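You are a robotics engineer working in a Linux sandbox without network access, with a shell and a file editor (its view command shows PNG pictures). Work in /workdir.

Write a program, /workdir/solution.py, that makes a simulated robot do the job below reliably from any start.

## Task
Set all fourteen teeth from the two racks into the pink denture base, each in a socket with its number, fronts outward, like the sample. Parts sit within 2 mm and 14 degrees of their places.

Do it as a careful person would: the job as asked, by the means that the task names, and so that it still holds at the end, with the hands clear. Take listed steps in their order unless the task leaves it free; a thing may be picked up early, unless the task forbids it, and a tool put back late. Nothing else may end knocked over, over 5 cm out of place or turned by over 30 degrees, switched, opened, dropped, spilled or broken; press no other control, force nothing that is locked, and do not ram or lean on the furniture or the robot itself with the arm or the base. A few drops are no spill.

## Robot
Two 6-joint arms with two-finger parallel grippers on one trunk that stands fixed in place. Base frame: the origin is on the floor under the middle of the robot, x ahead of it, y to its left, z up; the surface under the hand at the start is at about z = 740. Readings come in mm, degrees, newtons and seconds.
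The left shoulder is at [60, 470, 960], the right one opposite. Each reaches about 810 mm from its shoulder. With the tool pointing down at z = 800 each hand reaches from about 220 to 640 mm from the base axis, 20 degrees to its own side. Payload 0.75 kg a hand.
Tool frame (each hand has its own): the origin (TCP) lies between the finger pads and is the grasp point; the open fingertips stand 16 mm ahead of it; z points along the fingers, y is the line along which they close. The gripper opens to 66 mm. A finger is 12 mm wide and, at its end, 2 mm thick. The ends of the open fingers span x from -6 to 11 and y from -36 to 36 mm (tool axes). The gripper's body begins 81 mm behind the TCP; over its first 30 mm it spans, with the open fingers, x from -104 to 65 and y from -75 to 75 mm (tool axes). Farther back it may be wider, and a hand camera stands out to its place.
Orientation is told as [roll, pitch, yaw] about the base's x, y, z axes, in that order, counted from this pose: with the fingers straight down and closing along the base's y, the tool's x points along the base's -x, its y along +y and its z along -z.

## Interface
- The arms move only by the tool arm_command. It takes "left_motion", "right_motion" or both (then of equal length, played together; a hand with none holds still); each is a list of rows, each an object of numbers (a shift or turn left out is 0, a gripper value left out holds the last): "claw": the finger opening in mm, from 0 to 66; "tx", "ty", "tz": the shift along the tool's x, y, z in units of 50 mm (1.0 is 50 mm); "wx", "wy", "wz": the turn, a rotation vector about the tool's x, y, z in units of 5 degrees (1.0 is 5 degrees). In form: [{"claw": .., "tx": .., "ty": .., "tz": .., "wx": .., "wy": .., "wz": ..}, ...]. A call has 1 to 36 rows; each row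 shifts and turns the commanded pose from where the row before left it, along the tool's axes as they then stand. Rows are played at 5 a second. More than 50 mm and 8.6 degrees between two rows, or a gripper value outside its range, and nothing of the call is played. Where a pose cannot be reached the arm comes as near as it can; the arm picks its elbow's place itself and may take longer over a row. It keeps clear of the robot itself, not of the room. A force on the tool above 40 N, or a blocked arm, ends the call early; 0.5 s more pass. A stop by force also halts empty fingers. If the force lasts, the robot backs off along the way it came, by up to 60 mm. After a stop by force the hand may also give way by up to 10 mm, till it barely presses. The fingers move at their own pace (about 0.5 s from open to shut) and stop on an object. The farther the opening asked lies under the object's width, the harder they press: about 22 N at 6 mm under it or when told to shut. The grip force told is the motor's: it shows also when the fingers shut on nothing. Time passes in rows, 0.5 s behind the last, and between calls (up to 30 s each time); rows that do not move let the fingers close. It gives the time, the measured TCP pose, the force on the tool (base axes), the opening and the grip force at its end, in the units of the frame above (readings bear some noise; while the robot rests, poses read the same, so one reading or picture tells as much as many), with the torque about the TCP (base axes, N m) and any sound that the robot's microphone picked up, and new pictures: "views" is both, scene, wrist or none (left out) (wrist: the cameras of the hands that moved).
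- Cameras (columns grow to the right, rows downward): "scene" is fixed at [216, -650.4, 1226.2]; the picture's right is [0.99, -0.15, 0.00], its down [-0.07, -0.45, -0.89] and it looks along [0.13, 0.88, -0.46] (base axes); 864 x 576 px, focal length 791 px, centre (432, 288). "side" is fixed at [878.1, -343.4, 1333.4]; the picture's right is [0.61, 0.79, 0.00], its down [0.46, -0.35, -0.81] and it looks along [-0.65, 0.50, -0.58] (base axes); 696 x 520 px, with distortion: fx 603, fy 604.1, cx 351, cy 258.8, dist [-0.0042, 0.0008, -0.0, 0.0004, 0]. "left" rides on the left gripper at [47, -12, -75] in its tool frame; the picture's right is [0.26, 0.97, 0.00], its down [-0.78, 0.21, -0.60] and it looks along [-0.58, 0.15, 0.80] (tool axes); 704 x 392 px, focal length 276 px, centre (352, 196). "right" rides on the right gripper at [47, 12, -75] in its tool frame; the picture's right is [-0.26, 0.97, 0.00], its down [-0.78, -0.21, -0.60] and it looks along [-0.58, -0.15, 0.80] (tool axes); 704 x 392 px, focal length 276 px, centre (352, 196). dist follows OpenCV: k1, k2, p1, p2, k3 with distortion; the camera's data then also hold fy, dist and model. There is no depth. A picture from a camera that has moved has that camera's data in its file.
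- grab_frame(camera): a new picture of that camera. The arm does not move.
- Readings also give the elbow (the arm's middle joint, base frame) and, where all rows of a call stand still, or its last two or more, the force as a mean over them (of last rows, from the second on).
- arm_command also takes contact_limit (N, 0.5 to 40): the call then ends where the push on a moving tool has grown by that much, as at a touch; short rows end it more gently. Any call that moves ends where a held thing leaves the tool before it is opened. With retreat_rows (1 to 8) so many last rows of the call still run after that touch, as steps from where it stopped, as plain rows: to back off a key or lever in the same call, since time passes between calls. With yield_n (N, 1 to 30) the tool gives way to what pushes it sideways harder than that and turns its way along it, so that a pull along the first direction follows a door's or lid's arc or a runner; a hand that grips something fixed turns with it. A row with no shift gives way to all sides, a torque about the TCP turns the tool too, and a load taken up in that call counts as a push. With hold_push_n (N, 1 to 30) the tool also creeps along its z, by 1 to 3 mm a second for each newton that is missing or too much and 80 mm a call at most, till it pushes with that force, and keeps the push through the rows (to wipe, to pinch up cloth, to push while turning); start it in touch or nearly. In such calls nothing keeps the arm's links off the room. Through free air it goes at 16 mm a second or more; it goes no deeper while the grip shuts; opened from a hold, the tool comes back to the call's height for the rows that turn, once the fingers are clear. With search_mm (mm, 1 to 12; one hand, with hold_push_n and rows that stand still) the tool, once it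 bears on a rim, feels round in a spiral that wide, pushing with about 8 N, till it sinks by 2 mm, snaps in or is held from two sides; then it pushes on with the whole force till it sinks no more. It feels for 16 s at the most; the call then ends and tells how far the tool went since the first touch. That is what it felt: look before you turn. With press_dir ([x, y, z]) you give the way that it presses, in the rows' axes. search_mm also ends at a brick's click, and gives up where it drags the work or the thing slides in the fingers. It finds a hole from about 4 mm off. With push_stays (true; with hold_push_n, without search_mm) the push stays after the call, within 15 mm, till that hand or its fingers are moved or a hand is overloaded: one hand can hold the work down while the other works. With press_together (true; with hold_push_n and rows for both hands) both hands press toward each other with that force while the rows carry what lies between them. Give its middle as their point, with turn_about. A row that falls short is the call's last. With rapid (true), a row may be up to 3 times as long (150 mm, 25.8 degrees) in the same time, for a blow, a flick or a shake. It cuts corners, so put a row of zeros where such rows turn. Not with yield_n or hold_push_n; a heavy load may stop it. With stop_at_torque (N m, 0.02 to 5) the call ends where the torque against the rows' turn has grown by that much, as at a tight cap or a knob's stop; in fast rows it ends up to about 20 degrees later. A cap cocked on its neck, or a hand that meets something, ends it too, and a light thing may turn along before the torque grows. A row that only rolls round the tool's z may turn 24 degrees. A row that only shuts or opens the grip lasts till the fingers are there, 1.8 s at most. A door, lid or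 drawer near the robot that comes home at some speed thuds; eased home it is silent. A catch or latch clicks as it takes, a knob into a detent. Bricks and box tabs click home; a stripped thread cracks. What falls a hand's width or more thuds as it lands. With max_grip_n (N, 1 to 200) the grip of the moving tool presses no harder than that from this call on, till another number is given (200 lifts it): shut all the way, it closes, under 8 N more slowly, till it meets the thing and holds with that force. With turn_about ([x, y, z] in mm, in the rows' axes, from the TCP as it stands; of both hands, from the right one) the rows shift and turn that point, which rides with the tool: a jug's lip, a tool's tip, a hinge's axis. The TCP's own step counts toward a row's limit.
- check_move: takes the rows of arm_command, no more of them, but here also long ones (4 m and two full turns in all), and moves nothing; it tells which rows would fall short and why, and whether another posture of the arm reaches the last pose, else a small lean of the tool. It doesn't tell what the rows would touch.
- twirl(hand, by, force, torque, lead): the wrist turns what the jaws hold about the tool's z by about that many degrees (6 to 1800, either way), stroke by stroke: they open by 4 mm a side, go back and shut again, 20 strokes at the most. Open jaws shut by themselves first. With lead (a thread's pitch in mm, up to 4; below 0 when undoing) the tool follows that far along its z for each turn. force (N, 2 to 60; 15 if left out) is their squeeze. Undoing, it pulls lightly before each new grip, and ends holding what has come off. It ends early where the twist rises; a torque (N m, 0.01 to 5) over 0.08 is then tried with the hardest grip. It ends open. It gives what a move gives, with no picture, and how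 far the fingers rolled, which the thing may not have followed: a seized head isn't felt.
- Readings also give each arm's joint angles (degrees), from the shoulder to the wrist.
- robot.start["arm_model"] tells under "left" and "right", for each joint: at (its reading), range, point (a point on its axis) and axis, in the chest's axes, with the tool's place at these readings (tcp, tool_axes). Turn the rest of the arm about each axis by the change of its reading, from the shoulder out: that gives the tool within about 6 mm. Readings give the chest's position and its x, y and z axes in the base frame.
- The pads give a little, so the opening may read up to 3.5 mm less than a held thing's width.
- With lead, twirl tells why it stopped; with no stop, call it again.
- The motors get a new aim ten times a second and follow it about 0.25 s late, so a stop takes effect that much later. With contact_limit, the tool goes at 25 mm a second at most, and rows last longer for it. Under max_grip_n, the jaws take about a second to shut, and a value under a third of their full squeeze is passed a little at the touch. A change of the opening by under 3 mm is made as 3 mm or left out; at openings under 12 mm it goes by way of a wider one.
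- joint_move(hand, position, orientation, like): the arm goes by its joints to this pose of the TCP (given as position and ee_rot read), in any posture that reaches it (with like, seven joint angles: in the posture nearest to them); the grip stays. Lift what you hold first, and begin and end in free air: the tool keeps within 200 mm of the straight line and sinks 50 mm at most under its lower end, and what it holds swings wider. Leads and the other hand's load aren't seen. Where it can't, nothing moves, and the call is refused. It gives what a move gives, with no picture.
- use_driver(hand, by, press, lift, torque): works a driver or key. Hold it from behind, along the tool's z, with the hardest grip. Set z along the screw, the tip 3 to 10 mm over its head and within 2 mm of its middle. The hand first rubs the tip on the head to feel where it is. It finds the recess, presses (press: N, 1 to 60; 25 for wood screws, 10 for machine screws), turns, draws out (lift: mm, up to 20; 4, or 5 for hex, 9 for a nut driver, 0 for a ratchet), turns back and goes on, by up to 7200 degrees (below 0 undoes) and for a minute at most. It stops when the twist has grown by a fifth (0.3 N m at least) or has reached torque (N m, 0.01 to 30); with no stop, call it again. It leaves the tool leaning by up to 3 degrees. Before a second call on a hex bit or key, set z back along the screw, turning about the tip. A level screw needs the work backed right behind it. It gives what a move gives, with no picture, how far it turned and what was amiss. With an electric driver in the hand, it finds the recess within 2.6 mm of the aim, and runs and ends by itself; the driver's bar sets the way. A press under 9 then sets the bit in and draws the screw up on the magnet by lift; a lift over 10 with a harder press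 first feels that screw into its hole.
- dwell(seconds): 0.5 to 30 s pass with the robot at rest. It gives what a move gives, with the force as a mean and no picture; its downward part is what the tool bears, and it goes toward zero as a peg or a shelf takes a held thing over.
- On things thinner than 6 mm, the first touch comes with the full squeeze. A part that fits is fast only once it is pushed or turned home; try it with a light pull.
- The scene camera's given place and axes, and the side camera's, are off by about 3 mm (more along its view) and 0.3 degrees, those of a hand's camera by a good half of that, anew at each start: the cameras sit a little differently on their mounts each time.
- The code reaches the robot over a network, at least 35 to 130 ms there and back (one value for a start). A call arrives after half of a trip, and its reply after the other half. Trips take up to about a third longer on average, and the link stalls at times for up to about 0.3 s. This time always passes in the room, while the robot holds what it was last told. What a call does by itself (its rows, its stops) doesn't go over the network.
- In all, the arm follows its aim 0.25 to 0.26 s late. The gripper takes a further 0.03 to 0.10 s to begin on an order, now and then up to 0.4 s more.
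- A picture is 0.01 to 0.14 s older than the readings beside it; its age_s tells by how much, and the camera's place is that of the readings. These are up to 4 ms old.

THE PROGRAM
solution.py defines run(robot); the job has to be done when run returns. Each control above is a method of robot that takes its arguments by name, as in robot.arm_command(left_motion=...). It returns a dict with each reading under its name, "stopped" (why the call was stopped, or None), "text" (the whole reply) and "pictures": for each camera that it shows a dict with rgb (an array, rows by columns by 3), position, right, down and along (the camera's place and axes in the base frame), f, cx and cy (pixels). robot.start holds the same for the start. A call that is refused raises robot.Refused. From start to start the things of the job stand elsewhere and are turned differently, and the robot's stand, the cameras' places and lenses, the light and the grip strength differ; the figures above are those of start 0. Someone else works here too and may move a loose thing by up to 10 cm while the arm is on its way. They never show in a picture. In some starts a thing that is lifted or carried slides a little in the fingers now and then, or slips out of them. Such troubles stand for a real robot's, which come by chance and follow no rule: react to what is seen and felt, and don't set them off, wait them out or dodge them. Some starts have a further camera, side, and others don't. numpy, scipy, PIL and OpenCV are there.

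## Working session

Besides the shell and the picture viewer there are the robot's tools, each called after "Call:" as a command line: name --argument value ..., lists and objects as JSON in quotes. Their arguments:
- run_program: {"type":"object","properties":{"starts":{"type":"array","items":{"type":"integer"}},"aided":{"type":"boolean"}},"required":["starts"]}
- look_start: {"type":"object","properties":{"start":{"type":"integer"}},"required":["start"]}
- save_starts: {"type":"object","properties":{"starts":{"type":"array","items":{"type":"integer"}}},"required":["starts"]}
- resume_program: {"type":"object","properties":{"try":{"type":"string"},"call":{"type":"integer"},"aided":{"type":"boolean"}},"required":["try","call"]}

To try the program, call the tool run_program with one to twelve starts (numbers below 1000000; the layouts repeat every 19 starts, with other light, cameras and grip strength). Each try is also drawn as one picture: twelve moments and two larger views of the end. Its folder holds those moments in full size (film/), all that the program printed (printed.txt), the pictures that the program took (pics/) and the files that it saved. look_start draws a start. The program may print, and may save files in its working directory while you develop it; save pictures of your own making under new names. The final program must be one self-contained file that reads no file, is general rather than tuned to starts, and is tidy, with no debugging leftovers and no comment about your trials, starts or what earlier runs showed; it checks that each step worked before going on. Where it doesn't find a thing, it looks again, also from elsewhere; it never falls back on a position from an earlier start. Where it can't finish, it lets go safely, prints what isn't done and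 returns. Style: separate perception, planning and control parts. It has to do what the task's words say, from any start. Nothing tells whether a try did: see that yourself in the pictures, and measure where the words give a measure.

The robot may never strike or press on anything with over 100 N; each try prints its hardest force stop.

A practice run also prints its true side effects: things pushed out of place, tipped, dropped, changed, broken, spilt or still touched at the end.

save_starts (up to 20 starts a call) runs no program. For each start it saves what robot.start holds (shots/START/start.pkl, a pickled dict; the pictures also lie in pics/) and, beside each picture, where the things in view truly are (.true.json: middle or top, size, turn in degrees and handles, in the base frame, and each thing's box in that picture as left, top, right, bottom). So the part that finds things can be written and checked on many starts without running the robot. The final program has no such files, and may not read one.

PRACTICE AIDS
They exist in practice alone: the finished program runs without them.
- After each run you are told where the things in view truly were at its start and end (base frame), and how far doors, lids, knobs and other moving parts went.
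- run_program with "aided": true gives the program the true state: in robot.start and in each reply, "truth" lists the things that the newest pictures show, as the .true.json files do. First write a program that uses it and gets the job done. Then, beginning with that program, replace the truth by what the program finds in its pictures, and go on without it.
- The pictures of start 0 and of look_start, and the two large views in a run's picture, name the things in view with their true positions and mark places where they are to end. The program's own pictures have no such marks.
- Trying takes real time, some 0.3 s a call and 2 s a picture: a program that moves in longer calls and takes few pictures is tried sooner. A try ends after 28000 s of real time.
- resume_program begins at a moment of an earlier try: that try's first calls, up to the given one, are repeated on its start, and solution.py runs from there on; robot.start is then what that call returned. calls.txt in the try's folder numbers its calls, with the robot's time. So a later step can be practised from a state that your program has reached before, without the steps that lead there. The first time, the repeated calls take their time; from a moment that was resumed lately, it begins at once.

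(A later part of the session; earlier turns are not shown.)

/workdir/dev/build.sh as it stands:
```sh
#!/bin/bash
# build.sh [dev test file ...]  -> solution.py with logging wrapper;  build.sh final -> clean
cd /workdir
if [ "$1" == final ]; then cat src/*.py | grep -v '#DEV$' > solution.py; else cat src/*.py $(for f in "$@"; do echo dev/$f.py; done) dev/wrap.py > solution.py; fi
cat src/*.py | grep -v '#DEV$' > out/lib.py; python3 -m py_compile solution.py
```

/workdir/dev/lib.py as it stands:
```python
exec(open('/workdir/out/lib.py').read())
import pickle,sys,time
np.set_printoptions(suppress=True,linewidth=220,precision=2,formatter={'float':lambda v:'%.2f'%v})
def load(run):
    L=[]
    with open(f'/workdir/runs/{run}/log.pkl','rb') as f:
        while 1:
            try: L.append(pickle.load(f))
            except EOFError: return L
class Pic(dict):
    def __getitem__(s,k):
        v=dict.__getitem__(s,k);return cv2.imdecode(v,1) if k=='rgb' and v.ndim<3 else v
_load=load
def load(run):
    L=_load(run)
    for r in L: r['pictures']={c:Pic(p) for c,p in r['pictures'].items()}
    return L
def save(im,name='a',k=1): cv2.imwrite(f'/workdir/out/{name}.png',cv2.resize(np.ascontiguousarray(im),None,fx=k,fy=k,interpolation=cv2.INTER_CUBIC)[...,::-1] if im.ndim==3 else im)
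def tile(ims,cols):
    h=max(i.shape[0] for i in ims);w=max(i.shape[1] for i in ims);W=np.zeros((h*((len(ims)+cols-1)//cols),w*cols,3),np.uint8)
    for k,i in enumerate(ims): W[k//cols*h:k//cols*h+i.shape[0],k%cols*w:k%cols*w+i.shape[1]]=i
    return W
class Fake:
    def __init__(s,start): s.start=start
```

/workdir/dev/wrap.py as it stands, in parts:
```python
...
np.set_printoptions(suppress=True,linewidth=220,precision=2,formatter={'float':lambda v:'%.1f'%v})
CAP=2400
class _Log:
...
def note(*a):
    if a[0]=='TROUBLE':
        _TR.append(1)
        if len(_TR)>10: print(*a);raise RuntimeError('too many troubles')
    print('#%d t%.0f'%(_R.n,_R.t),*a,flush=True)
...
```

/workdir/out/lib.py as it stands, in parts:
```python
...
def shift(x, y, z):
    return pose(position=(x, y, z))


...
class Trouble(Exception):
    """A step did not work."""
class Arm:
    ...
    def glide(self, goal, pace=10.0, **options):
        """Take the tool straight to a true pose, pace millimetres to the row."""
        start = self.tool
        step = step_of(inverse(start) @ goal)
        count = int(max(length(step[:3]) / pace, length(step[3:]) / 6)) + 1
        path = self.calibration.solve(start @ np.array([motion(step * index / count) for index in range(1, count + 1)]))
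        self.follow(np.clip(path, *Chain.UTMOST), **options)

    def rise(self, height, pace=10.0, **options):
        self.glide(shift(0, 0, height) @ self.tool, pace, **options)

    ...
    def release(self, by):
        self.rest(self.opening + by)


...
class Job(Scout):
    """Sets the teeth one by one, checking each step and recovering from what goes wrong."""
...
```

```bash
cd /workdir; cat src/m_arm.py src/b_parts.py
```

```text
# ======================================================================================
# Control: one arm
# ======================================================================================

TRAVEL_Z = RIM_Z + 34       # the gripper crosses the table no lower than this


class Trouble(Exception):
    """A step did not work."""


class Arm:
    """Moves one arm to true poses in spite of the sag and friction of its joints.

    Friction holds a joint still until its aim is a dead band away.  So a joint that is to
    move is aimed that much beyond its goal, and every move ends with all aims set back to
    the middles of their bands, where nothing creeps.
    """

    SAG = np.array([0, 0.0030, 0.0015, 0, 0, 0])        # degrees for each millimetre of lever
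    BAND = np.array([0.15, 1.33, 0.38, 0.14, 0.20, 0.16])
    BIAS = np.array([0, -0.1, -0.05, 0, 0.03, 0])
    LEEWAY = np.array([0.06, 0.22, 0.15, 0.1, 0.12, 0.1])       # by how much bands and biases may be relearnt

    def __init__(self, robot, hand):
        self.robot, self.hand = robot, hand
        self.chain = Chain(robot.start['arm_model'][hand], np.array(robot.start['chest position']))
        self.parked = np.array([np.copysign(10, -self.chain.shoulder[1]), 0, 108, 0, 72, 0])
        self.band, self.bias = self.BAND, self.BIAS
        self.claw = WIDE_OPEN       # the opening last asked for
        self.shut = False           # whether that was meant to grip something
        self.read(robot.start)
        self.aim = self.measured
        self.rows = 0               # since the aim was last known exactly; it drifts a little with each
        self.calibration = Calibration(self.chain, inverse(self.measured) @ camera_pose(robot.start['pictures'][hand]))

    @property
    def tool(self):
        return self.calibration.tool(self.joints)

    @property
    def holding(self):
        return self.shut and self.opening > self.claw + EMPTY

    def read(self, reply):
        rotation = Rotation.from_euler('xyz', reply[f'{self.hand}_ee_rot'], degrees=True).as_matrix()
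        self.measured = pose(rotation, reply[f'{self.hand}_position']) @ FINGERS_DOWN
        self.joints = self.chain.solve(self.measured)
        self.opening, self.force = reply[f'{self.hand}_width'], reply[f'{self.hand}_force']
        self.reply = reply

    def view(self):
        """The view of the hand's camera from where it stands."""
        picture = (self.reply.get('pictures') or {}).get(self.hand)
        if picture is None:
            picture = self.robot.grab_frame(camera=self.hand)['pictures'][self.hand]
        return View(picture, self.calibration, self.joints, self.opening)

    def jump(self, joints):
        """Go by the robot's own joint move, which also makes its aim known exactly."""
        aim = self.chain.tool(joints)
        angles = Rotation.from_matrix((aim @ inverse(FINGERS_DOWN))[:3, :3]).as_euler('xyz', degrees=True)
        self.read(self.robot.joint_move(hand=self.hand, position=aim[:3, 3].tolist(), orientation=angles.tolist()))
        self.aim, self.rows = aim, 0

    def play(self, aims, opening=None, shut=False, look=False, **options):
        """Send a row for each set of joint aims; an opening goes with the first."""
        most_mm, most_degrees = (140, 24) if options.get('rapid') else (48, 8.2)
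        rows = []
        for aim in self.chain.tool(np.array(aims)):
            step = step_of(inverse(self.aim) @ aim)
            count = int(max(length(step[:3]) / most_mm, length(step[3:]) / most_degrees)) + 1
            for index in range(count):
                travel = step[:3] @ motion(step * index / count)[:3, :3]
                values = np.r_[travel / 50, step[3:] / 5] / count
                rows.append(dict(zip(('tx', 'ty', 'tz', 'wx', 'wy', 'wz'), values.tolist())))
            self.aim = aim
        self.rows += len(rows)
        if opening is not None:
            rows[0]['claw'] = self.claw = min(float(opening), WIDE_OPEN)
            self.shut = shut
        while rows:
            part, rows = rows[:36], rows[36:]
            views = 'wrist' if look and not rows else 'none'
            self.read(self.robot.arm_command(**{f'{self.hand}_motion': part}, views=views, **options))
            if self.reply['stopped']:
                self.aim = self.measured
                raise Trouble(f"the {self.hand} arm stopped: {self.reply['stopped']}")

    def resting_aim(self, joints):
        return joints - self.SAG * self.chain.levers(joints) - self.bias

    def learn(self, goal, way):
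        """Correct the bands and biases by how the joints, going some way, have missed a goal."""
        miss = np.clip(self.joints - goal, -0.4, 0.4)
        self.bias = self.BIAS + np.clip(self.bias - self.BIAS + np.where(way, 0.12, 0.3) * miss, -self.LEEWAY, self.LEEWAY)
        self.band = self.BAND + np.clip(self.band - self.BAND - 0.08 * way * miss, -self.LEEWAY, self.LEEWAY)

    def follow(self, path, **options):
        """Pass through a list of joint angles and come to rest at the last."""
        aims, previous, way = [], self.joints, np.zeros(6)
        for joints in path:
            way = np.where(np.abs(joints - previous) > 0.02, np.sign(joints - previous), way)
            aims.append(self.resting_aim(joints) + way * self.band)
            previous = joints
        self.play(aims + [aims[-1], self.resting_aim(path[-1])], **options)
        if not options.get('rapid'):
            self.learn(path[-1], way)

    def travel(self, goal, **options):
        """Swing to some joint angles, over all that is on the table."""
        distance = length(self.chain.tool(goal)[:3, 3] - self.measured[:3, 3])
        count = int(max(distance / 45, np.abs(goal - self.joints).max() / 16)) + 3
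        share = (1 - np.cos(np.linspace(0, np.pi, count + 1)[1:, None])) / 2
        path = self.joints + share * (goal - self.joints)
        outline = np.vstack([finger_points(max(self.opening, options.get('opening', 0))), BODY_POINTS])
        for joints in path[:-1]:
            heights = carry(self.calibration.tool(joints), outline)[:, 2]
            joints[1] += max(TRAVEL_Z - heights.min(), 0) / self.chain.jacobian(joints, outline[heights.argmin()])[1, 2]
        self.follow(path, rapid=True, **options)

    def look_from(self, joints, opening=WIDE_OPEN):
        """The view from some joint angles; the fingers open unless they hold a tooth."""
        self.travel(joints, look=True, **({} if self.shut else {'opening': opening}))
        return self.view()

    def park(self):
        """Fold away on the arm's own side."""
        if np.abs(self.joints - self.parked).max() > 8:
            self.travel(self.parked)
            self.jump(self.parked)

    def glide(self, goal, pace=10.0, **options):
        """Take the tool straight to a true pose, pace millimetres to the row."""
        start = self.tool
        step = step_of(inverse(start) @ goal)
        count = int(max(length(step[:3]) / pace, length(step[3:]) / 6)) + 1
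        path = self.calibration.solve(start @ np.array([motion(step * index / count) for index in range(1, count + 1)]))
        self.follow(np.clip(path, *Chain.UTMOST), **options)

    def rise(self, height, pace=10.0, **options):
        self.glide(shift(0, 0, height) @ self.tool, pace, **options)

    def nudge(self, change):
        """Turn some joints a little while friction holds the others."""
        goal, way = np.clip(self.joints + change, *Chain.UTMOST), np.sign(change)
        rest = self.resting_aim(goal)
        self.play([rest + way * self.band] * 2 + [rest])
        self.learn(goal, way)

    def slope(self, point):
        """The way a point of the tool goes for each millimetre that the shoulder alone lifts it."""
        swing = self.chain.jacobian(self.joints, point)[1]
        return swing / swing[2]

    def sink(self, point, level, press=5.0, further=0.0):
        """Lower a point of the tool to a level by the shoulder alone, which keeps it on a known line.

        It stops short where it bears on something, with its aim at most press millimetres further down.
        Meeting nothing, it feels its way further down by small steps.
        """
        shoulder, rate = np.eye(6)[1], -self.chain.jacobian(self.joints, point)[1, 2]
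        aim, asked = self.resting_aim(self.joints) + shoulder * self.band, carry(self.tool, point)[2]
        for most in (6, 3, 3, 3, 3, 3, 3):
            height, force = carry(self.tool, point)[2], self.force[2]
            note('  sink', '%.1f %.1f F%.1f' % (height - level, asked - level, self.force[2]))  #DEV
            if height < level - further + 0.7 or force > 7.5 or height - asked > (press if force > 5.2 else press + 3):
                break
            step = np.clip(height - level, 1.2, most)
            aim, asked = aim + shoulder * step / rate, asked - step
            self.play([aim] * 2)

    def settle(self, point, target, level, height, along=UP, tries=12):
        """Bring a point of the tool within height of a target, and within level of a line through it.

        Returns by how much it is left off that line.
        """
        start = self.joints
        for remaining in range(tries, -1, -1):
            error = target - carry(self.tool, point)
            beside = (error - along * error[2])[:2]
            if not remaining or np.abs(self.joints - start).max() > 4 or (length(beside) <= level and abs(error[2]) <= height):
                return length(beside)
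            swings = self.chain.jacobian(self.joints, point)
            flat = (swings - along * swings[:, 2:])[:, :2]
            second = max((4, 3, 2), key=lambda joint: abs(np.linalg.det(unit(flat[[0, joint]]))) + (0.25 * joint - 1))
            if abs(error[2]) > 0.8 * height:
                used, angles = [0, 1, second], np.linalg.solve(swings[[0, 1, second]].T, error)
            else:
                used, angles = [0, second], np.linalg.solve(flat[[0, second]].T, beside)
            change = np.zeros(6)
            change[used] = np.clip(angles * (np.abs(angles) * length(swings[used]) > 0.6 * level), -3, 3)
            self.nudge(change)

    def rest(self, opening=None, shut=False):
        """Stop pressing on anything; with an opening, move the fingers alone."""
        self.play([self.resting_aim(self.joints)] * 2, opening, shut)

    def grip(self, opening):
        self.rest(opening, shut=True)

    def release(self, by):
        self.rest(self.opening + by)


# ======================================================================================
# Shapes of the parts
# ======================================================================================

TABLE_Z = 740.0
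RIM_Z = TABLE_Z + 64.5      # the level of the sockets' rims
BASE_RADIUS = 50.0
PALATE_DEPTH = 9.5          # below the rims; the plate round the gum is lower still
RACK_Z = TABLE_Z + 13
SOCKET_DEPTH = 7.4
ROOT_LENGTH = 8.0
CROWN = np.array([0.0, 0.0, 12.0])      # the middle of a crown, from the tip of its root

# One side of the arch, sockets 1 to 7, in the base's frame (origin level with the rims,
# front toward -y): x, y, yaw, depth, width at the front and at the back, kind of tooth.
SOCKET_TABLE = (
    (4.36, -23.98, 11.8, 5.66, 6.45, 3.73, 'central incisor'),
    (11.60, -21.02, 33.0, 4.99, 5.01, 2.95, 'lateral incisor'),
    (17.04, -16.00, 51.1, 6.22, 5.55, 3.45, 'canine'),
    (21.05, -9.55, 63.5, 6.83, 4.31, 4.31, 'premolar'),
    (23.89, -2.76, 70.9, 6.83, 4.31, 4.31, 'premolar'),
    (26.12, 5.82, 79.5, 8.05, 7.10, 7.10, 'molar'),
    (27.36, 16.11, 85.6, 8.05, 7.10, 7.10, 'molar'),
)
GUM_WIDTH = 13.5
GUM_END = (27.5, 23.0)

# One finger, in the tool's frame with y counted from its gripping edge: three corners of the
# tip, then the same three edges further back.
FINGER = np.array([[9.21, 0.0, 15.71], [9.21, 1.54, 15.71], [-0.68, 0.0, 15.71],
                   [14.62, 2.31, -10.0], [14.62, 11.98, -10.0], [-9.48, 2.31, -10.0]])
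FINGERTIP = np.array([4.3, 0.0, 15.7])      # the middle between the two tips
GRIP_POINT = FINGERTIP - (0, 0, 1.5)
WIDE_OPEN = 66.0
EMPTY = 0.7         # fingers that shut to within this of what was asked hold nothing
PINCH = 2.2         # asked to shut this much under a tooth's width, the fingers hold it gently
PAD_GIVE = 1.2      # by how much the opening reads less than a held tooth's width


def finger_corners(opening, side):
    return (FINGER + [0, opening / 2, 0]) * [1, side, 1]


def outline_fingers():
    """Points all over the outside of the shut fingers, and the side that each is on."""
    heights = np.array([15.7, 13, 10, 6, 0, -10, -20, -33, -46, -62])
    sections = [np.interp(-heights, (-15.7, 10, 20, 46, 62), limits) for limits in
                ((-0.7, -9.5, -14, -24, -24), (9.2, 14.6, 18, 26, 26), (0, 2.3, 3, 5, 5), (1.5, 12, 18, 32, 36))]
    rows = np.array([(x, side * y, z, 0, side, 0) for z, low, high, inner, outer in zip(heights, *sections)
                     for x in np.linspace(low, high, 7) for y in (inner, outer) for side in (1, -1)])
    return rows[:, :3], rows[:, 3:]


FINGER_POINTS, FINGER_SIDES = outline_fingers()
# Points on the undersides of the rest of the gripper: its rail, its camera, and the box at its back.
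BODY_POINTS = np.array([(x, y, -68) for x in (-30, -10, 10, 30) for y in np.linspace(-76, 76, 9)]
                       + [(x, y, z) for x, z in ((42, -70), (54, -63), (65, -73), (-55, -110), (-80, -108), (-104, -103))
                          for y in (-23, 0, 23)], float)


def finger_points(opening):
    return FINGER_POINTS + np.asarray(opening)[..., None, None] / 2 * FINGER_SIDES


@dataclass(eq=False)
class Socket:
    name: str
    kind: str
    frame: np.ndarray       # in the base's frame, like the tooth's but level with the rim
    rim: np.ndarray         # four corners, anticlockwise, in the base's frame

    @property
    def seat(self):
        """The pose of a seated tooth in the base's frame."""
        return self.frame @ shift(0, 0, -SOCKET_DEPTH)

    def holds(self, frame):
        """Whether a tooth that is seen in some pose in the base's frame is seated here."""
        return length(carry(frame, CROWN) - carry(self.seat, CROWN) - 0.5 * UP) < 2.2 and tilt_of(frame) < 25


def make_sockets():
    """The sockets in their order along the arch."""
    sockets = []
    for side, label in ((-1, 'left'), (1, 'right')):
        for number, (x, y, yaw, depth, front, back, kind) in list(enumerate(SOCKET_TABLE, 1))[::side]:
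            frame = standing(side * x, y, 0, side * yaw)
            rim = np.array([[-front, -depth, 0], [front, -depth, 0], [back, depth, 0], [-back, depth, 0]]) / 2
            sockets.append(Socket(f'{number} {label}', kind, frame, carry(frame, rim)))
    return sockets


SOCKETS = make_sockets()
GUM_LINE = np.array([(-GUM_END[0], GUM_END[1], 0), *(socket.frame[:3, 3] for socket in SOCKETS), (*GUM_END, 0)])
```

```bash
cd /workdir; export OMP_NUM_THREADS=1; timeout 500 python3 dev/g3.py "[3,9,12]" 2>&1 | tail -70
```

```text
3 reg 5 25s [2 rs+15] [7 rs+106 lay] [7 ls+39] 2L:ls+44/9 [3 rs+34] 1R:ls+39/9 1L:lf+8/4 5R:lf+39/8 2R:lf+8/5 3R:lf~15+39/5 3L:lf+8/6 6R:lf+28/7 4R:lf+22/6 5L:ls+15/9 [4 ls+39] 4L:lf+8/4 7L:ls+8/9 6L:lf+8/9 7R:lf+8/9
9 reg 0 11s 7R:ls+69/4 3R:rf+34/7 7L:lf+39/8 1L:ls+39/9 1R:rf+44/5 2L:lf+28/5 3L:lf+22/6 6L:lf+34/8 4R:rf+34/8 5L:lf~15+28/5 5R:rf+34/6 6R:rf+34/5 4L:lf+22/6
12 reg 2 15s 3L:rf~15+34/7 6R:rf~15+34/8 7R:rf+34/5 5R:rf+34/6 4R:rf~15+34/6 2R:rs+28/9 [1 ls-108 lay] [1 ls-150 lay] TUMBLE 3R:rf+39/5 1L:rs+40/6 2L:rf+34/4 1R:lf+22/5 5L:ls+15/9 4L:rf+28/6 7L:ls+15/9 6L:rf~15+34/5
```

```bash
cd /workdir; cat dev/g3.py | head -60
```

```text
exec(open('/workdir/dev/lib.py').read())
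LAY=pickle.load(open('out/lay.pkl','rb'))
def lying_frame(t):
    sh=SHAPES[t['name']];f=turn('z',t['yaw'])@turn('x',t['tilt']);f[:3,3]=t['centre']-f[:3,2]*8;f[2,3]+=740-carry(f,sh.surface)[:,2].min();return f
for lay in eval(sys.argv[1]):
    st=pickle.load(open(f'shots/{lay}/start.pkl','rb'));arms=[Arm(Fake(st),h) for h in('left','right')];T=LAY[lay];b=next(t for t in T if 'base' in t['name'])
    z=np.zeros(MAP_POINTS.shape[:2],bool);bench=Bench(standing(*b['centre'][:2],RIM_Z,b['yaw']),z,z)
    for t in T:
        if t['name'] in SHAPES:
            m=upright(SHAPES[t['name']],t['centre'],t['yaw'])
            if t['tilt']>5: m.expected=lying_frame(t)
            else: bench.places.append(m.frame[:3,3])
            bench.loose.append(m)
    P=Planner(arms,bench);out=[];t0=time.time();reg=0
    for step in range(30):
        if not bench.loose: break
        mv=P.next_move()
        if mv is None: out.append('STUCK %s'%[(m.shape.kind,m.middle.round()) for m in bench.loose]);break
        mouth,rest=P.destination(mv);side=('s' if abs(mv.hold.tool[1,1])<.5 else 'f')+('~%.0f'%mv.hold.skew if mv.hold.skew>2 else '')
        if mouth is not None:
            out.append('%s%s:%s%s%+.0f/%.0f'%(mv.socket.name[0],mv.socket.name[2].upper(),mv.arm.hand[0],side,mv.hold.lean,min(room_to_sink(mv.hold,mouth,bench.filled)[0],9)));bench.filled.append(mv.socket);bench.loose.remove(mv.tooth)
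        elif rest is not None:
            out.append('[%s %s%s%+.0f%s]'%(mv.socket.name[0],mv.arm.hand[0],side,mv.hold.lean,' lay' if tilt_of(rest)>45 else ''));mv.tooth.expected=rest;reg+=1
            if tilt_of(rest)>140: out.append('TUMBLE');f=turn('z',heading(rest[:3,2]));f=f@turn('y',-tilt_of(rest)+82)@inverse(f)@pose(rest[:3,:3]);f[:3,3]=rest[:3,3];f[2,3]+=740-carry(f,mv.tooth.shape.surface)[:,2].min();mv.tooth.expected=f
        else: out.append('NONE');break
    print(lay,'reg',reg,'%.0fs'%(time.time()-t0),' '.join(out),flush=True)
    if bench.loose and len(sys.argv)>2:
        for tooth,socket in P.agenda():
            holds,ground=holds_of(tooth),Ground(bench,tooth);tk=P.table_costs(holds,tooth.frame[None],ground)[...,0];on=P.socket_costs(holds,socket,ground).min(-1);tools=tooth.frame@holds.tool
            print(tooth.shape.kind,tooth.middle,socket.name,'base gap %.0f'%gap(tooth.middle,bench.base[:3,3]),[round(gap(tooth.middle,a.chain.shoulder)) for a in arms],'take',tk.min(1),'put',on.min(1))
            S=strain(arms,tools);K=ground.clearances(tools,holds.approach)[0]
            print('   reachable',[(int(a),round(holds.lean[h]),round(K[h])) for a,h in np.argwhere(S<np.inf)])
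            fr,c=P.rests(tooth,holds,socket,ground);print(c.min(-1).round(),holds.lean.round(),holds.skew.round(),holds.width,bench.free_places())
            up=tilt_of(fr)<1;T=P.table_costs(holds,fr,ground);print('stand',T[...,up].min(-1),'lay',T[...,~up].min(-1))
```

```bash
cd /workdir; cat > dev/tort.py <<'E'


import os as _os
_S=int(_os.getcwd().split('start')[-1]);_MODE={0:'',1:'A',2:'B'}[_S//1900%3];_done=[];_rng=np.random.default_rng(_S)
_deliver=Job.deliver;_enter=Job.enter
def deliver(self):
    m=self.carrying
    if _MODE=='A' and not m.tooth.lies and len(_done)<5 and m.tooth.shape.kind not in _done:
        _done.append(m.tooth.shape.kind);note('TORTURE drop',m.tooth.shape.kind);self.arm.rise(-18);self.arm.release(10);raise Trouble('test drop')
    _deliver(self)
def enter(self,base,mouth):
    m=self.carrying
    if _MODE=='B' and len(_done)<5 and m.tooth.shape.kind not in _done and len(self.bench.filled)>=2*len(_done):
        _done.append(m.tooth.shape.kind);note('TORTURE hover drop',m.tooth.shape.kind);self.arm.glide(shift(*_rng.normal(0,2,2),-3)@self.arm.tool);self.arm.release(10);raise Trouble('test drop')
    return _enter(self,base,mouth)
Job.deliver=deliver;Job.enter=enter
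E
sed -i 's/^CAP=2400/CAP=3300/; s/len(_TR)>10/len(_TR)>22/' dev/wrap.py; dev/build.sh tort; python3 -c "
for s in (12,3,1901,1906,3802,3807): print(s,s%19,s//1900%3)"
```

```text
12 12 0
3 3 0
1901 1 1
1906 6 1
3802 2 2
3807 7 2
```

Call:
run_program --starts '[12,3,1901,1906,3802,3807]' --aided true

```text
start 12: the program ran to its end; ended at 2091 s after 962 calls; force stops 0; side effects: dt l5 is still touched; picture: runs/016_start12/film.png
truly, at the start (base frame, mm): pink denture base middle [511.0, 15.0, 772.0], turned -53.0 degrees; central incisor middle [537.0, 223.0, 743.0], turned -118.0 degrees; lateral incisor middle [370.0, 118.0, 748.0], turned -27.0 degrees; canine middle [399.0, -33.0, 749.0], turned 118.0 degrees; premolar middle [606.0, -30.0, 748.0], turned 27.0 degrees; premolar middle [396.0, 284.0, 748.0], turned 82.0 degrees; molar middle [378.0, 195.0, 748.0], turned 71.0 degrees; molar middle [402.0, 21.0, 748.0], turned -30.0 degrees; central incisor middle [602.0, 105.0, 749.0], turned -25.0 degrees; lateral incisor middle [606.0, -152.0, 748.0], turned -170.0 degrees; canine middle [473.0, -157.0, 749.0], turned 68.0 degrees; premolar middle [374.0, -77.0, 748.0], turned 21.0 degrees; premolar middle [560.0, -246.0, 748.0], turned -42.0 degrees; molar middle [461.0, -221.0, 748.0], turned 19.0 degrees; molar middle [575.0, -119.0, 748.0], turned 84.0 degrees; tooth rack middle [520.0, -150.0, 746.0], turned -90.0 degrees
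truly, at the end (base frame, mm): pink denture base middle [510.0, 13.0, 772.0], turned -54.0 degrees; central incisor middle [537.0, 223.0, 743.0], turned -118.0 degrees; lateral incisor middle [500.0, -8.0, 805.0], turned -22.0 degrees; canine middle [487.0, 18.0, 806.0], turned -106.0 degrees; premolar middle [495.0, 31.0, 805.0], turned 55.0 degrees; premolar middle [336.0, 408.0, 953.0], turned -84.0 degrees; molar middle [500.0, 38.0, 805.0], turned -134.0 degrees; molar middle [563.0, 60.0, 744.0], turned 152.0 degrees; central incisor middle [602.0, 105.0, 749.0], turned -25.0 degrees; lateral incisor middle [606.0, -152.0, 748.0], turned -170.0 degrees; canine middle [507.0, -10.0, 806.0], turned -3.0 degrees; premolar middle [522.0, -7.0, 805.0], turned -163.0 degrees; premolar middle [515.0, -9.0, 805.0], turned 9.0 degrees; molar middle [539.0, 0.0, 805.0], turned -149.0 degrees; molar middle [530.0, -4.0, 805.0], turned 25.0 degrees; sample denture middle [508.0, -325.0, 760.0], turned -90.0 degrees
truly, parts that move: dial turns from 0 (shut) to 355 (open) degrees: 0 at the start, 0 to 0 on the way, 0 at the end; kitchen scale tare button slides from 0 (shut) to 2 (open) mm: -0 at the start, -0 to -0 on the way, -0 at the end
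Recovering: the fingers could not be brought round the molar.
Not done: no tooth is seen to be set in socket 7 left, 4 left, 2 left, 1 left, 1 right.
wall 3463 cpu 418 mem 325

start 3: the program ran to its end; ended at 1578 s after 836 calls; force stops 0; side effects: none; picture: runs/016_start3/film.png
truly, at the start (base frame, mm): pink denture base middle [540.0, 349.0, 772.0], turned -10.0 degrees; central incisor middle [566.0, 49.0, 749.0], turned -85.0 degrees; lateral incisor middle [490.0, -71.0, 748.0], turned -172.0 degrees; canine middle [520.0, -66.0, 749.0], turned 108.0 degrees; premolar middle [379.0, -40.0, 748.0], turned 43.0 degrees; premolar middle [451.0, -15.0, 748.0], turned -19.0 degrees; molar middle [576.0, 233.0, 748.0], turned -116.0 degrees; molar middle [458.0, 263.0, 748.0], turned -158.0 degrees; central incisor middle [414.0, 122.0, 749.0], turned -140.0 degrees; lateral incisor middle [484.0, -135.0, 748.0], turned 163.0 degrees; canine middle [383.0, -251.0, 749.0], turned 12.0 degrees; premolar middle [594.0, 29.0, 748.0], turned -110.0 degrees; premolar middle [619.0, 59.0, 748.0], turned -24.0 degrees; molar middle [437.0, -41.0, 748.0], turned -15.0 degrees; molar middle [536.0, -130.0, 744.0], turned -179.0 degrees; tooth rack middle [562.0, -163.0, 746.0], turned -96.0 degrees
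truly, at the end (base frame, mm): pink denture base middle [540.0, 350.0, 772.0], turned -10.0 degrees; central incisor middle [532.0, 327.0, 806.0], turned -22.0 degrees; lateral incisor middle [525.0, 332.0, 805.0], turned -43.0 degrees; canine middle [555.0, 331.0, 806.0], turned 41.0 degrees; premolar middle [563.0, 343.0, 805.0], turned 61.0 degrees; premolar middle [559.0, 337.0, 805.0], turned -127.0 degrees; molar middle [570.0, 361.0, 805.0], turned -105.0 degrees; molar middle [516.0, 360.0, 805.0], turned 90.0 degrees; central incisor middle [540.0, 326.0, 806.0], turned 1.0 degrees; lateral incisor middle [548.0, 327.0, 805.0], turned 22.0 degrees; canine middle [520.0, 337.0, 806.0], turned -62.0 degrees; premolar middle [518.0, 344.0, 805.0], turned -75.0 degrees; premolar middle [516.0, 352.0, 805.0], turned -81.0 degrees; molar middle [567.0, 351.0, 805.0], turned -110.0 degrees; molar middle [517.0, 370.0, 805.0], turned -96.0 degrees; sample denture middle [508.0, -325.0, 760.0], turned -90.0 degrees
truly, parts that move: dial turns from 0 (shut) to 355 (open) degrees: 0 at the start, 0 to 0 on the way, 0 at the end; kitchen scale tare button slides from 0 (shut) to 2 (open) mm: -0 at the start, -0 to -0 on the way, -0 at the end
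#832 t1571 inspected | TRUE premola d[-3.2 5.8 -0.1] yaw -127 tilt 0
All fourteen teeth are set.
wall 2254 cpu 225 mem 319

start 1901: the program ran to its end; ended at 2146 s after 886 calls; force stops 0; side effects: none; picture: runs/016_start1901/film.png
truly, at the start (base frame, mm): pink denture base middle [449.0, 97.0, 772.0], turned 93.0 degrees; central incisor middle [503.0, 1.0, 749.0], turned -63.0 degrees; lateral incisor middle [294.0, -49.0, 748.0], turned 110.0 degrees; canine middle [612.0, 247.0, 749.0], turned -93.0 degrees; premolar middle [309.0, 98.0, 748.0], turned -107.0 degrees; molar middle [320.0, 22.0, 748.0], turned -15.0 degrees; molar middle [353.0, 158.0, 748.0], turned -86.0 degrees; central incisor middle [294.0, -197.0, 749.0], turned -66.0 degrees; lateral incisor middle [488.0, -163.0, 748.0], turned 36.0 degrees; canine middle [461.0, -103.0, 749.0], turned 124.0 degrees; premolar middle [471.0, -80.0, 748.0], turned -87.0 degrees; premolar middle [493.0, 206.0, 748.0], turned 95.0 degrees; molar middle [478.0, -5.0, 748.0], turned 84.0 degrees; molar middle [338.0, -76.0, 748.0], turned -26.0 degrees; tooth rack middle [420.0, -100.0, 746.0], turned -90.0 degrees; tooth rack middle [420.0, 240.0, 746.0], turned -90.0 degrees
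truly, at the end (base frame, mm): pink denture base middle [448.0, 98.0, 772.0], turned 92.0 degrees; central incisor middle [472.0, 94.0, 806.0], turned 80.0 degrees; lateral incisor middle [469.0, 87.0, 805.0], turned 60.0 degrees; canine middle [465.0, 81.0, 806.0], turned 41.0 degrees; premolar middle [456.0, 119.0, 805.0], turned -24.0 degrees; premolar middle [452.0, 74.0, 805.0], turned 22.0 degrees; molar middle [441.0, 123.0, 805.0], turned -8.0 degrees; molar middle [433.0, 70.0, 805.0], turned -174.0 degrees; central incisor middle [472.0, 103.0, 806.0], turned 104.0 degrees; lateral incisor middle [468.0, 110.0, 805.0], turned 125.0 degrees; canine middle [457.0, -95.0, 743.0], turned 130.0 degrees; premolar middle [458.0, 77.0, 805.0], turned -151.0 degrees; premolar middle [450.0, 121.0, 805.0], turned 163.0 degrees; molar middle [431.0, 124.0, 805.0], turned 178.0 degrees; molar middle [443.0, 71.0, 805.0], turned 13.0 degrees; sample denture middle [408.0, -275.0, 760.0], turned -90.0 degrees
truly, parts that move: dial turns from 0 (shut) to 355 (open) degrees: 0 at the start, 0 to 0 on the way, 0 at the end; kitchen scale tare button slides from 0 (shut) to 2 (open) mm: -0 at the start, -0 to -0 on the way, -0 at the end
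#882 t2129 examined canine [455.1 -96.3 742.9] yaw 147 tilt 80 3 u 0.09 lead 1.55 dz -7.6 | TRUE canine d[1.9 1.3 0.1] yaw 130 tilt 81
Not done: no tooth is seen to be set in socket 3 right.
wall 3190 cpu 453 mem 310

start 1906: the program ran to its end; ended at 1931 s after 840 calls; force stops 0; side effects: none; picture: runs/016_start1906/film.png
truly, at the start (base frame, mm): pink denture base middle [323.0, 62.0, 772.0], turned -40.0 degrees; central incisor middle [498.0, 257.0, 749.0], turned -63.0 degrees; lateral incisor middle [464.0, 359.0, 748.0], turned 103.0 degrees; canine middle [472.0, 227.0, 749.0], turned 104.0 degrees; premolar middle [497.0, 59.0, 748.0], turned -56.0 degrees; premolar middle [313.0, 180.0, 748.0], turned 174.0 degrees; molar middle [455.0, 3.0, 748.0], turned 130.0 degrees; molar middle [354.0, 359.0, 748.0], turned -65.0 degrees; central incisor middle [360.0, 191.0, 749.0], turned -35.0 degrees; lateral incisor middle [491.0, -199.0, 748.0], turned -130.0 degrees; canine middle [555.0, -12.0, 749.0], turned 106.0 degrees; premolar middle [505.0, -70.0, 748.0], turned 71.0 degrees; premolar middle [425.0, 87.0, 748.0], turned 64.0 degrees; molar middle [470.0, 61.0, 748.0], turned -103.0 degrees; molar middle [421.0, 37.0, 748.0], turned 49.0 degrees; tooth rack middle [420.0, -100.0, 746.0], turned -90.0 degrees
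truly, at the end (base frame, mm): pink denture base middle [323.0, 63.0, 772.0], turned -38.0 degrees; central incisor middle [312.0, 42.0, 806.0], turned -26.0 degrees; lateral incisor middle [301.0, 54.0, 805.0], turned -71.0 degrees; canine middle [327.0, 40.0, 806.0], turned 13.0 degrees; premolar middle [301.0, 68.0, 805.0], turned 78.0 degrees; premolar middle [303.0, 75.0, 805.0], turned -109.0 degrees; molar middle [354.0, 59.0, 805.0], turned 48.0 degrees; molar middle [306.0, 84.0, 805.0], turned 62.0 degrees; central incisor middle [305.0, 47.0, 806.0], turned -47.0 degrees; lateral incisor middle [319.0, 40.0, 805.0], turned -6.0 degrees; canine middle [300.0, 61.0, 806.0], turned -90.0 degrees; premolar middle [333.0, 43.0, 805.0], turned 25.0 degrees; premolar middle [340.0, 46.0, 805.0], turned 33.0 degrees; molar middle [312.0, 92.0, 805.0], turned 56.0 degrees; molar middle [347.0, 52.0, 805.0], turned 41.0 degrees; sample denture middle [408.0, -275.0, 760.0], turned -90.0 degrees
truly, parts that move: dial turns from 0 (shut) to 355 (open) degrees: 0 at the start, 0 to 0 on the way, 0 at the end; kitchen scale tare button slides from 0 (shut) to 2 (open) mm: -0 at the start, -0 to -0 on the way, -0 at the end
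#836 t1923 inspected | TRUE premola d[0.1 1.2 -0.1] yaw 25 tilt 0
All fourteen teeth are set.
wall 2864 cpu 409 mem 294

start 3802: the program ran to its end; ended at 3302 s after 1142 calls; force stops 0; side effects: dt l7 on the floor; picture: runs/016_start3802/film.png
truly, at the start (base frame, mm): pink denture base middle [373.0, 63.0, 772.0], turned 85.0 degrees; central incisor middle [569.0, -6.0, 749.0], turned -122.0 degrees; lateral incisor middle [537.0, -239.0, 748.0], turned -174.0 degrees; canine middle [404.0, -88.0, 749.0], turned 1.0 degrees; premolar middle [543.0, 308.0, 748.0], turned -156.0 degrees; premolar middle [412.0, 263.0, 748.0], turned -16.0 degrees; molar middle [405.0, 225.0, 748.0], turned 145.0 degrees; molar middle [568.0, 208.0, 748.0], turned -151.0 degrees; central incisor middle [551.0, -98.0, 749.0], turned 3.0 degrees; lateral incisor middle [512.0, 22.0, 748.0], turned -11.0 degrees; canine middle [408.0, -185.0, 749.0], turned 154.0 degrees; premolar middle [354.0, -160.0, 748.0], turned 110.0 degrees; premolar middle [487.0, 43.0, 748.0], turned -128.0 degrees; molar middle [459.0, 34.0, 748.0], turned -76.0 degrees; molar middle [489.0, 94.0, 748.0], turned 167.0 degrees; tooth rack middle [470.0, -150.0, 746.0], turned -90.0 degrees
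truly, at the end (base frame, mm): pink denture base middle [373.0, 63.0, 772.0], turned 85.0 degrees; central incisor middle [436.0, 93.0, 743.0], turned -122.0 degrees; lateral incisor middle [389.0, 79.0, 805.0], turned 136.0 degrees; canine middle [387.0, 44.0, 806.0], turned 34.0 degrees; premolar middle [377.0, 86.0, 805.0], turned -24.0 degrees; premolar middle [384.0, 83.0, 805.0], turned -32.0 degrees; molar middle [354.0, 37.0, 805.0], turned -1.0 degrees; molar middle [187.0, 418.0, 5.0], turned 157.0 degrees; central incisor middle [396.0, 56.0, 806.0], turned 73.0 degrees; lateral incisor middle [392.0, 49.0, 805.0], turned 52.0 degrees; canine middle [408.0, -185.0, 749.0], turned 154.0 degrees; premolar middle [158.0, 62.0, 50.0], turned 128.0 degrees; premolar middle [380.0, 41.0, 805.0], turned -159.0 degrees; molar middle [364.0, 38.0, 805.0], turned -175.0 degrees; molar middle [359.0, 91.0, 805.0], turned 171.0 degrees; tooth rack middle [470.0, -150.0, 746.0], turned -90.0 degrees
truly, parts that move: dial turns from 0 (shut) to 355 (open) degrees: 0 at the start, 0 to 0 on the way, 0 at the end; kitchen scale tare button slides from 0 (shut) to 2 (open) mm: -0 at the start, -0 to -0 on the way, -0 at the end
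RuntimeError: time cap

wall 4932 cpu 803 mem 327

start 3807: the program ran to its end; ended at 1089 s after 366 calls; force stops 0; side effects: dt l7 is still touched; picture: runs/016_start3807/film.png
truly, at the start (base frame, mm): pink denture base middle [387.0, 53.0, 772.0], turned 8.0 degrees; central incisor middle [375.0, 200.0, 749.0], turned 111.0 degrees; lateral incisor middle [504.0, 112.0, 748.0], turned 15.0 degrees; canine middle [467.0, 349.0, 749.0], turned -27.0 degrees; premolar middle [366.0, -74.0, 748.0], turned 87.0 degrees; premolar middle [392.0, 343.0, 748.0], turned 2.0 degrees; molar middle [414.0, 139.0, 748.0], turned 127.0 degrees; molar middle [626.0, 210.0, 748.0], turned 123.0 degrees; central incisor middle [365.0, -165.0, 749.0], turned -136.0 degrees; lateral incisor middle [356.0, -118.0, 748.0], turned -109.0 degrees; canine middle [316.0, -117.0, 749.0], turned -94.0 degrees; premolar middle [471.0, -127.0, 748.0], turned 48.0 degrees; premolar middle [491.0, -63.0, 748.0], turned -67.0 degrees; molar middle [279.0, 24.0, 748.0], turned 159.0 degrees; molar middle [490.0, 73.0, 748.0], turned 136.0 degrees; tooth rack middle [420.0, -100.0, 746.0], turned -90.0 degrees
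truly, at the end (base frame, mm): pink denture base middle [387.0, 53.0, 772.0], turned 8.0 degrees; central incisor middle [375.0, 200.0, 749.0], turned 111.0 degrees; lateral incisor middle [504.0, 112.0, 748.0], turned 15.0 degrees; canine middle [467.0, 349.0, 749.0], turned -27.0 degrees; premolar middle [366.0, -74.0, 748.0], turned 87.0 degrees; premolar middle [392.0, 343.0, 748.0], turned 2.0 degrees; molar middle [414.0, 139.0, 748.0], turned 127.0 degrees; molar middle [355.0, 65.0, 824.0], turned 101.0 degrees; central incisor middle [365.0, -165.0, 749.0], turned -136.0 degrees; lateral incisor middle [356.0, -118.0, 748.0], turned -109.0 degrees; canine middle [316.0, -117.0, 749.0], turned -94.0 degrees; premolar middle [471.0, -127.0, 748.0], turned 48.0 degrees; premolar middle [491.0, -63.0, 748.0], turned -67.0 degrees; molar middle [279.0, 24.0, 748.0], turned 159.0 degrees; molar middle [490.0, 73.0, 748.0], turned 136.0 degrees; tooth rack middle [420.0, -100.0, 746.0], turned -90.0 degrees
truly, parts that move: dial turns from 0 (shut) to 355 (open) degrees: 0 at the start, 0 to 0 on the way, 0 at the end; kitchen scale tare button slides from 0 (shut) to 2 (open) mm: -0 at the start, -0 to -0 on the way, -0 at the end
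RuntimeError: too many troubles

wall 1688 cpu 234 mem 289
```

```bash
cd /workdir; cat dev/sm.sh; W=170 dev/sm.sh 016_start3807 1 120 | head -120
```

```text
#!/bin/bash
# sm.sh run from to : condensed log
awk -v a=${2:-0} -v b=${3:-99999} '{n=substr($1,2)+0; if ($1 ~ /^#/ && n>=a && n<=b) print}' /workdir/runs/$1/out.txt | grep -v ' circle \|   sink \| free 0.[0-2]\| hover 0.[3-9]\| sight \| STOP \|confirm u 0.[01]\|settled \[0.[0-9] 0' | sed -E 's/ t[0-9]+ / /; s/ \(the readings.*//; s/stopped in row//; s/ incisor//; s/\| TRUE/|/; s/the force on the tool passed its limit at//' | cut -c1-${W:-150}
#40 rims [6.0 6.3 4.4 1.8 1.4 4.3 3.3 3.3 2.2 1.9 1.6 3.7 2.2 2.3] marks 13
#40 base [377.8 56.2 804.5] 8.350121894600383 13
#43 examined premolar [383.1 347.1 746.8] yaw 5 tilt 0 3 u 0.06 lead 2.89 dz -2.1 | premola d[8.9 -4.1 1.2] yaw 2 tilt 0
#46 examined canine [459.0 353.3 747.9] yaw -26 tilt 0 3 u 0.05 lead 2.12 dz -2.0 | canine d[8.0 -4.3 1.1] yaw -27 tilt 0
#49 examined central [365.9 203.1 748.2] yaw 113 tilt 0 3 u 0.08 lead 1.86 dz -1.7 | central d[9.1 -3.1 0.8] yaw 111 tilt 0
#52 examined molar [405.1 141.9 747.5] yaw 127 tilt 0 3 u 0.08 lead 1.98 dz -1.3 | molar d[8.9 -2.9 0.5] yaw 127 tilt 0
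#55 examined lateral [495.3 115.4 748.5] yaw 13 tilt 0 3 u 0.06 lead 2.67 dz -0.9 | lateral d[8.7 -3.4 -0.5] yaw 15 tilt 0
#58 examined molar [481.6 76.3 748.5] yaw 135 tilt 0 3 u 0.06 lead 2.25 dz -0.5 | molar d[8.4 -3.3 -0.5] yaw 136 tilt 0
#63 examined premolar [482.8 -60.0 747.7] yaw 115 tilt 0 3 u 0.05 lead 3.40 dz -1.2 | premola d[8.2 -3.0 0.3] yaw -67 tilt 0
#66 examined premolar [463.0 -124.9 747.7] yaw 46 tilt 0 3 u 0.06 lead 2.90 dz -1.0 | premola d[8.0 -2.1 0.3] yaw 48 tilt 0
#69 examined central [356.4 -163.6 747.8] yaw -134 tilt 0 3 u 0.06 lead 1.87 dz -1.9 | central d[8.6 -1.4 1.2] yaw -136 tilt 0
#72 examined lateral [347.6 -115.9 747.3] yaw -109 tilt 0 3 u 0.05 lead 2.91 dz -2.3 | lateral d[8.4 -2.1 0.7] yaw -109 tilt 0
#75 examined canine [307.8 -115.7 748.2] yaw -95 tilt 0 3 u 0.06 lead 2.41 dz -1.4 | canine d[8.2 -1.3 0.8] yaw -94 tilt 0
#78 examined premolar [356.7 -72.2 747.2] yaw 86 tilt 0 3 u 0.06 lead 3.10 dz -1.5 | premola d[9.3 -1.8 0.8] yaw 87 tilt 0
#83 examined molar [269.7 26.0 747.4] yaw 161 tilt 0 3 u 0.08 lead 2.08 dz -1.3 | molar d[9.3 -2.0 0.6] yaw 159 tilt 0
#86 examined molar [617.3 213.7 748.7] yaw 124 tilt 0 3 u 0.07 lead 2.12 dz -0.1 | molar d[8.7 -3.7 -0.7] yaw 123 tilt 0
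#86 base [377.4 56.3 804.5] 8.344314880935276 missing []
#86 ----- molar [616.5 213.9 747.8] for 7 right left lean 15 skew 0  w 9.8
#96 settled [-1.1 -1.2 -3.1]
#96 TROUBLE the fingers could not be brought round the molar
#100 ----- molar [616.8 214.1 747.8] for 7 right left lean -18 skew 0  w 9.8
#109 settled [-0.2 0.1 0.6]
#110 confirm u 0.35 [-0.0 -0.2 0.0 0.0 0.0 -0.9]
#111 gripped 8.7 8.6 8.6
#112 slid? u 0.13 0.10 [-0.2 0.1 2.0 -7.0 8.0 2.6]
#112 in hand u 0.13 [-0.2 -0.2 0.1 -1.0 4.3 2.3] tip [0.7 0.1 0.2] w 8.7 tilt 4 | molar d[8.8 -4.1 -0.6] yaw 124 tilt 0
#113 in hand u 0.08 [0.1 0.3 0.1 -0.1 -0.3 -0.1] tip [0.0 0.3 0.1] w 8.7 tilt 14 | molar d[9.2 -3.0 0.6] yaw 85 tilt 18
#115 TORTURE hover drop molar
#117 TROUBLE test drop
```

```bash
cd /workdir; grep -n "TROUBLE\|pinched\|gripped\|TORT\|-----\|STOP" runs/016_start12/out.txt | cut -c1-190 | tail -70
```

```text
34:#86 t296 ----- canine [400.3 -36.7 748.8] for 3 left right lean 8 skew 0  w 6.5
38:#102 t336 gripped 4.8 5.3 5.3
46:#113 t357 ----- lateral incisor [372.3 117.3 748.1] for 2 right right lean 28 skew 0  w 5.4
50:#118 t372 gripped 3.8 4.2 4.2
69:#137 t400 ----- molar [461.1 -224.7 747.7] for 7 right right lean -26 skew 0  w 9.8
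73:#149 t417 gripped 8.6 8.6 8.6
82:#160 t439 ----- canine [472.8 -160.7 748.8] for 3 right right lean 34 skew 0 rolling w 6.9
86:#167 t456 gripped 5.4 5.7 5.7
104:#183 t482 ----- premolar [375.0 -80.3 747.8] for 5 right right lean 28 skew 0  w 8.2
108:#189 t492 gripped 7.0 7.0 7.0
122:#211 STOP stopped in row 3 (right hand): the held thing left the tool; the commanded pose is now the measured one []
123:#211 t521 TROUBLE the right arm stopped: stopped in row 3 (right hand): the held thing left the tool; the commanded pose is now the measured one
131:#218 t538 ----- canine [437.6 -94.5 749.0] for 3 left left lean 28 skew 0  w 6.5
134:#232 t562 TROUBLE the fingers could not be brought round the canine
136:#236 t569 ----- premolar [560.5 -251.0 747.8] for 4 right right lean 34 skew 0  w 8.2
140:#243 t580 gripped 7.0 7.0 7.0
164:#281 STOP stopped in row 3 (right hand): the held thing left the tool; the commanded pose is now the measured one []
165:#281 t631 TROUBLE the right arm stopped: stopped in row 3 (right hand): the held thing left the tool; the commanded pose is now the measured one
175:#289 t650 ----- molar [416.9 -151.5 747.6] for 7 right right lean 34 skew 0  w 9.8
179:#297 t662 gripped 8.6 8.6 8.6
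201:#317 t696 ----- molar [575.7 -123.5 747.7] for 6 right right lean 28 skew 0  w 9.8
205:#327 t710 gripped 8.6 8.6 8.6
227:#355 t753 ----- premolar [399.1 282.7 747.8] for 5 left left lean 15 skew 0  w 5.9
231:#363 t768 gripped 4.5 4.7 4.7
248:#383 t797 ----- molar [403.9 18.8 747.7] for 7 left left lean 15 skew 0  w 9.0
252:#397 t815 gripped 7.4 7.8 7.8
270:#419 t847 ----- molar [380.6 193.7 747.8] for 6 left left lean 15 skew 0  w 9.0
274:#429 t861 gripped 7.4 7.8 7.8
312:#512 t1050 ----- premolar [607.5 -34.5 747.8] for 5 left right lean 39 skew 30  w 8.1
316:#528 t1071 gripped 6.4 6.9 6.9
350:#578 t1224 ----- premolar [496.3 30.8 808.1] for 5 left right lean 28 skew 0  w 8.2
354:#585 t1264 pinched 7.0 6.0 22.4
355:#586 t1266 gripped 7.0 7.0 7.0
363:#596 t1287 ----- premolar [424.0 -164.6 742.3] for 5 left right lean 40 skew 7  w 8.2
369:#603 t1310 pinched 7.7 6.0 6.2
370:#604 t1311 gripped 7.7 6.4 7.0
389:#621 t1337 ----- molar [566.2 55.5 744.3] for 7 left left lean -124 skew 9  w 10.0
394:#639 t1366 TROUBLE the fingers could not be brought round the molar
405:#671 t1444 ----- molar [565.4 56.2 744.3] for 7 left left lean -124 skew 9  w 10.0
410:#682 t1492 TROUBLE the fingers could not be brought round the molar
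440:#782 t1792 ----- central incisor [605.5 101.8 748.4] for 1 right left lean 28 skew 0 rolling w 5.5
443:#799 t1816 TROUBLE the fingers could not be brought round the central incisor
445:#803 t1823 ----- central incisor [605.3 101.8 748.4] for 1 right left lean 28 skew 0 rolling w 5.5
448:#818 t1844 TROUBLE the fingers could not be brought round the central incisor
450:#822 t1852 ----- central incisor [605.9 101.8 748.4] for 1 left left lean 34 skew 30 rolling w 6.2
453:#835 t1871 TROUBLE the fingers could not be brought round the central incisor
455:#839 t1878 ----- canine [437.6 -94.7 749.0] for 3 left right lean 28 skew 0 rolling w 6.9
459:#856 t1900 gripped 5.4 5.6 5.7
478:#877 t1929 ----- molar [565.2 56.1 744.3] for 7 left left lean -124 skew 9  w 10.0
483:#884 t1944 TROUBLE the fingers could not be brought round the molar
485:#888 t1952 ----- molar [565.0 56.2 744.3] for 7 left left lean -124 skew 9  w 10.0
490:#892 t1962 TROUBLE the fingers could not be brought round the molar
492:#896 t1969 ----- molar [565.4 56.3 744.3] for 7 left left lean -124 skew 9  w 10.0
497:#902 t1981 TROUBLE the fingers could not be brought round the molar
499:#906 t1988 ----- molar [565.2 56.1 744.3] for 7 left left lean -124 skew 9  w 10.0
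504:#913 t2002 TROUBLE the fingers could not be brought round the molar
506:#917 t2009 ----- molar [565.2 55.8 744.3] for 7 left left lean -124 skew 9  w 10.0
511:#926 t2024 TROUBLE the fingers could not be brought round the molar
513:#930 t2032 ----- molar [565.0 56.1 744.3] for 7 left left lean -124 skew 9  w 10.0
518:#939 t2047 TROUBLE the fingers could not be brought round the molar
520:#943 t2054 ----- molar [565.1 56.3 744.3] for 7 left left lean -124 skew 9  w 10.0
525:#948 t2065 TROUBLE the fingers could not be brought round the molar
527:#952 t2073 ----- molar [565.0 56.0 744.3] for 7 left left lean -124 skew 9  w 10.0
532:#957 t2083 TROUBLE the fingers could not be brought round the molar
```

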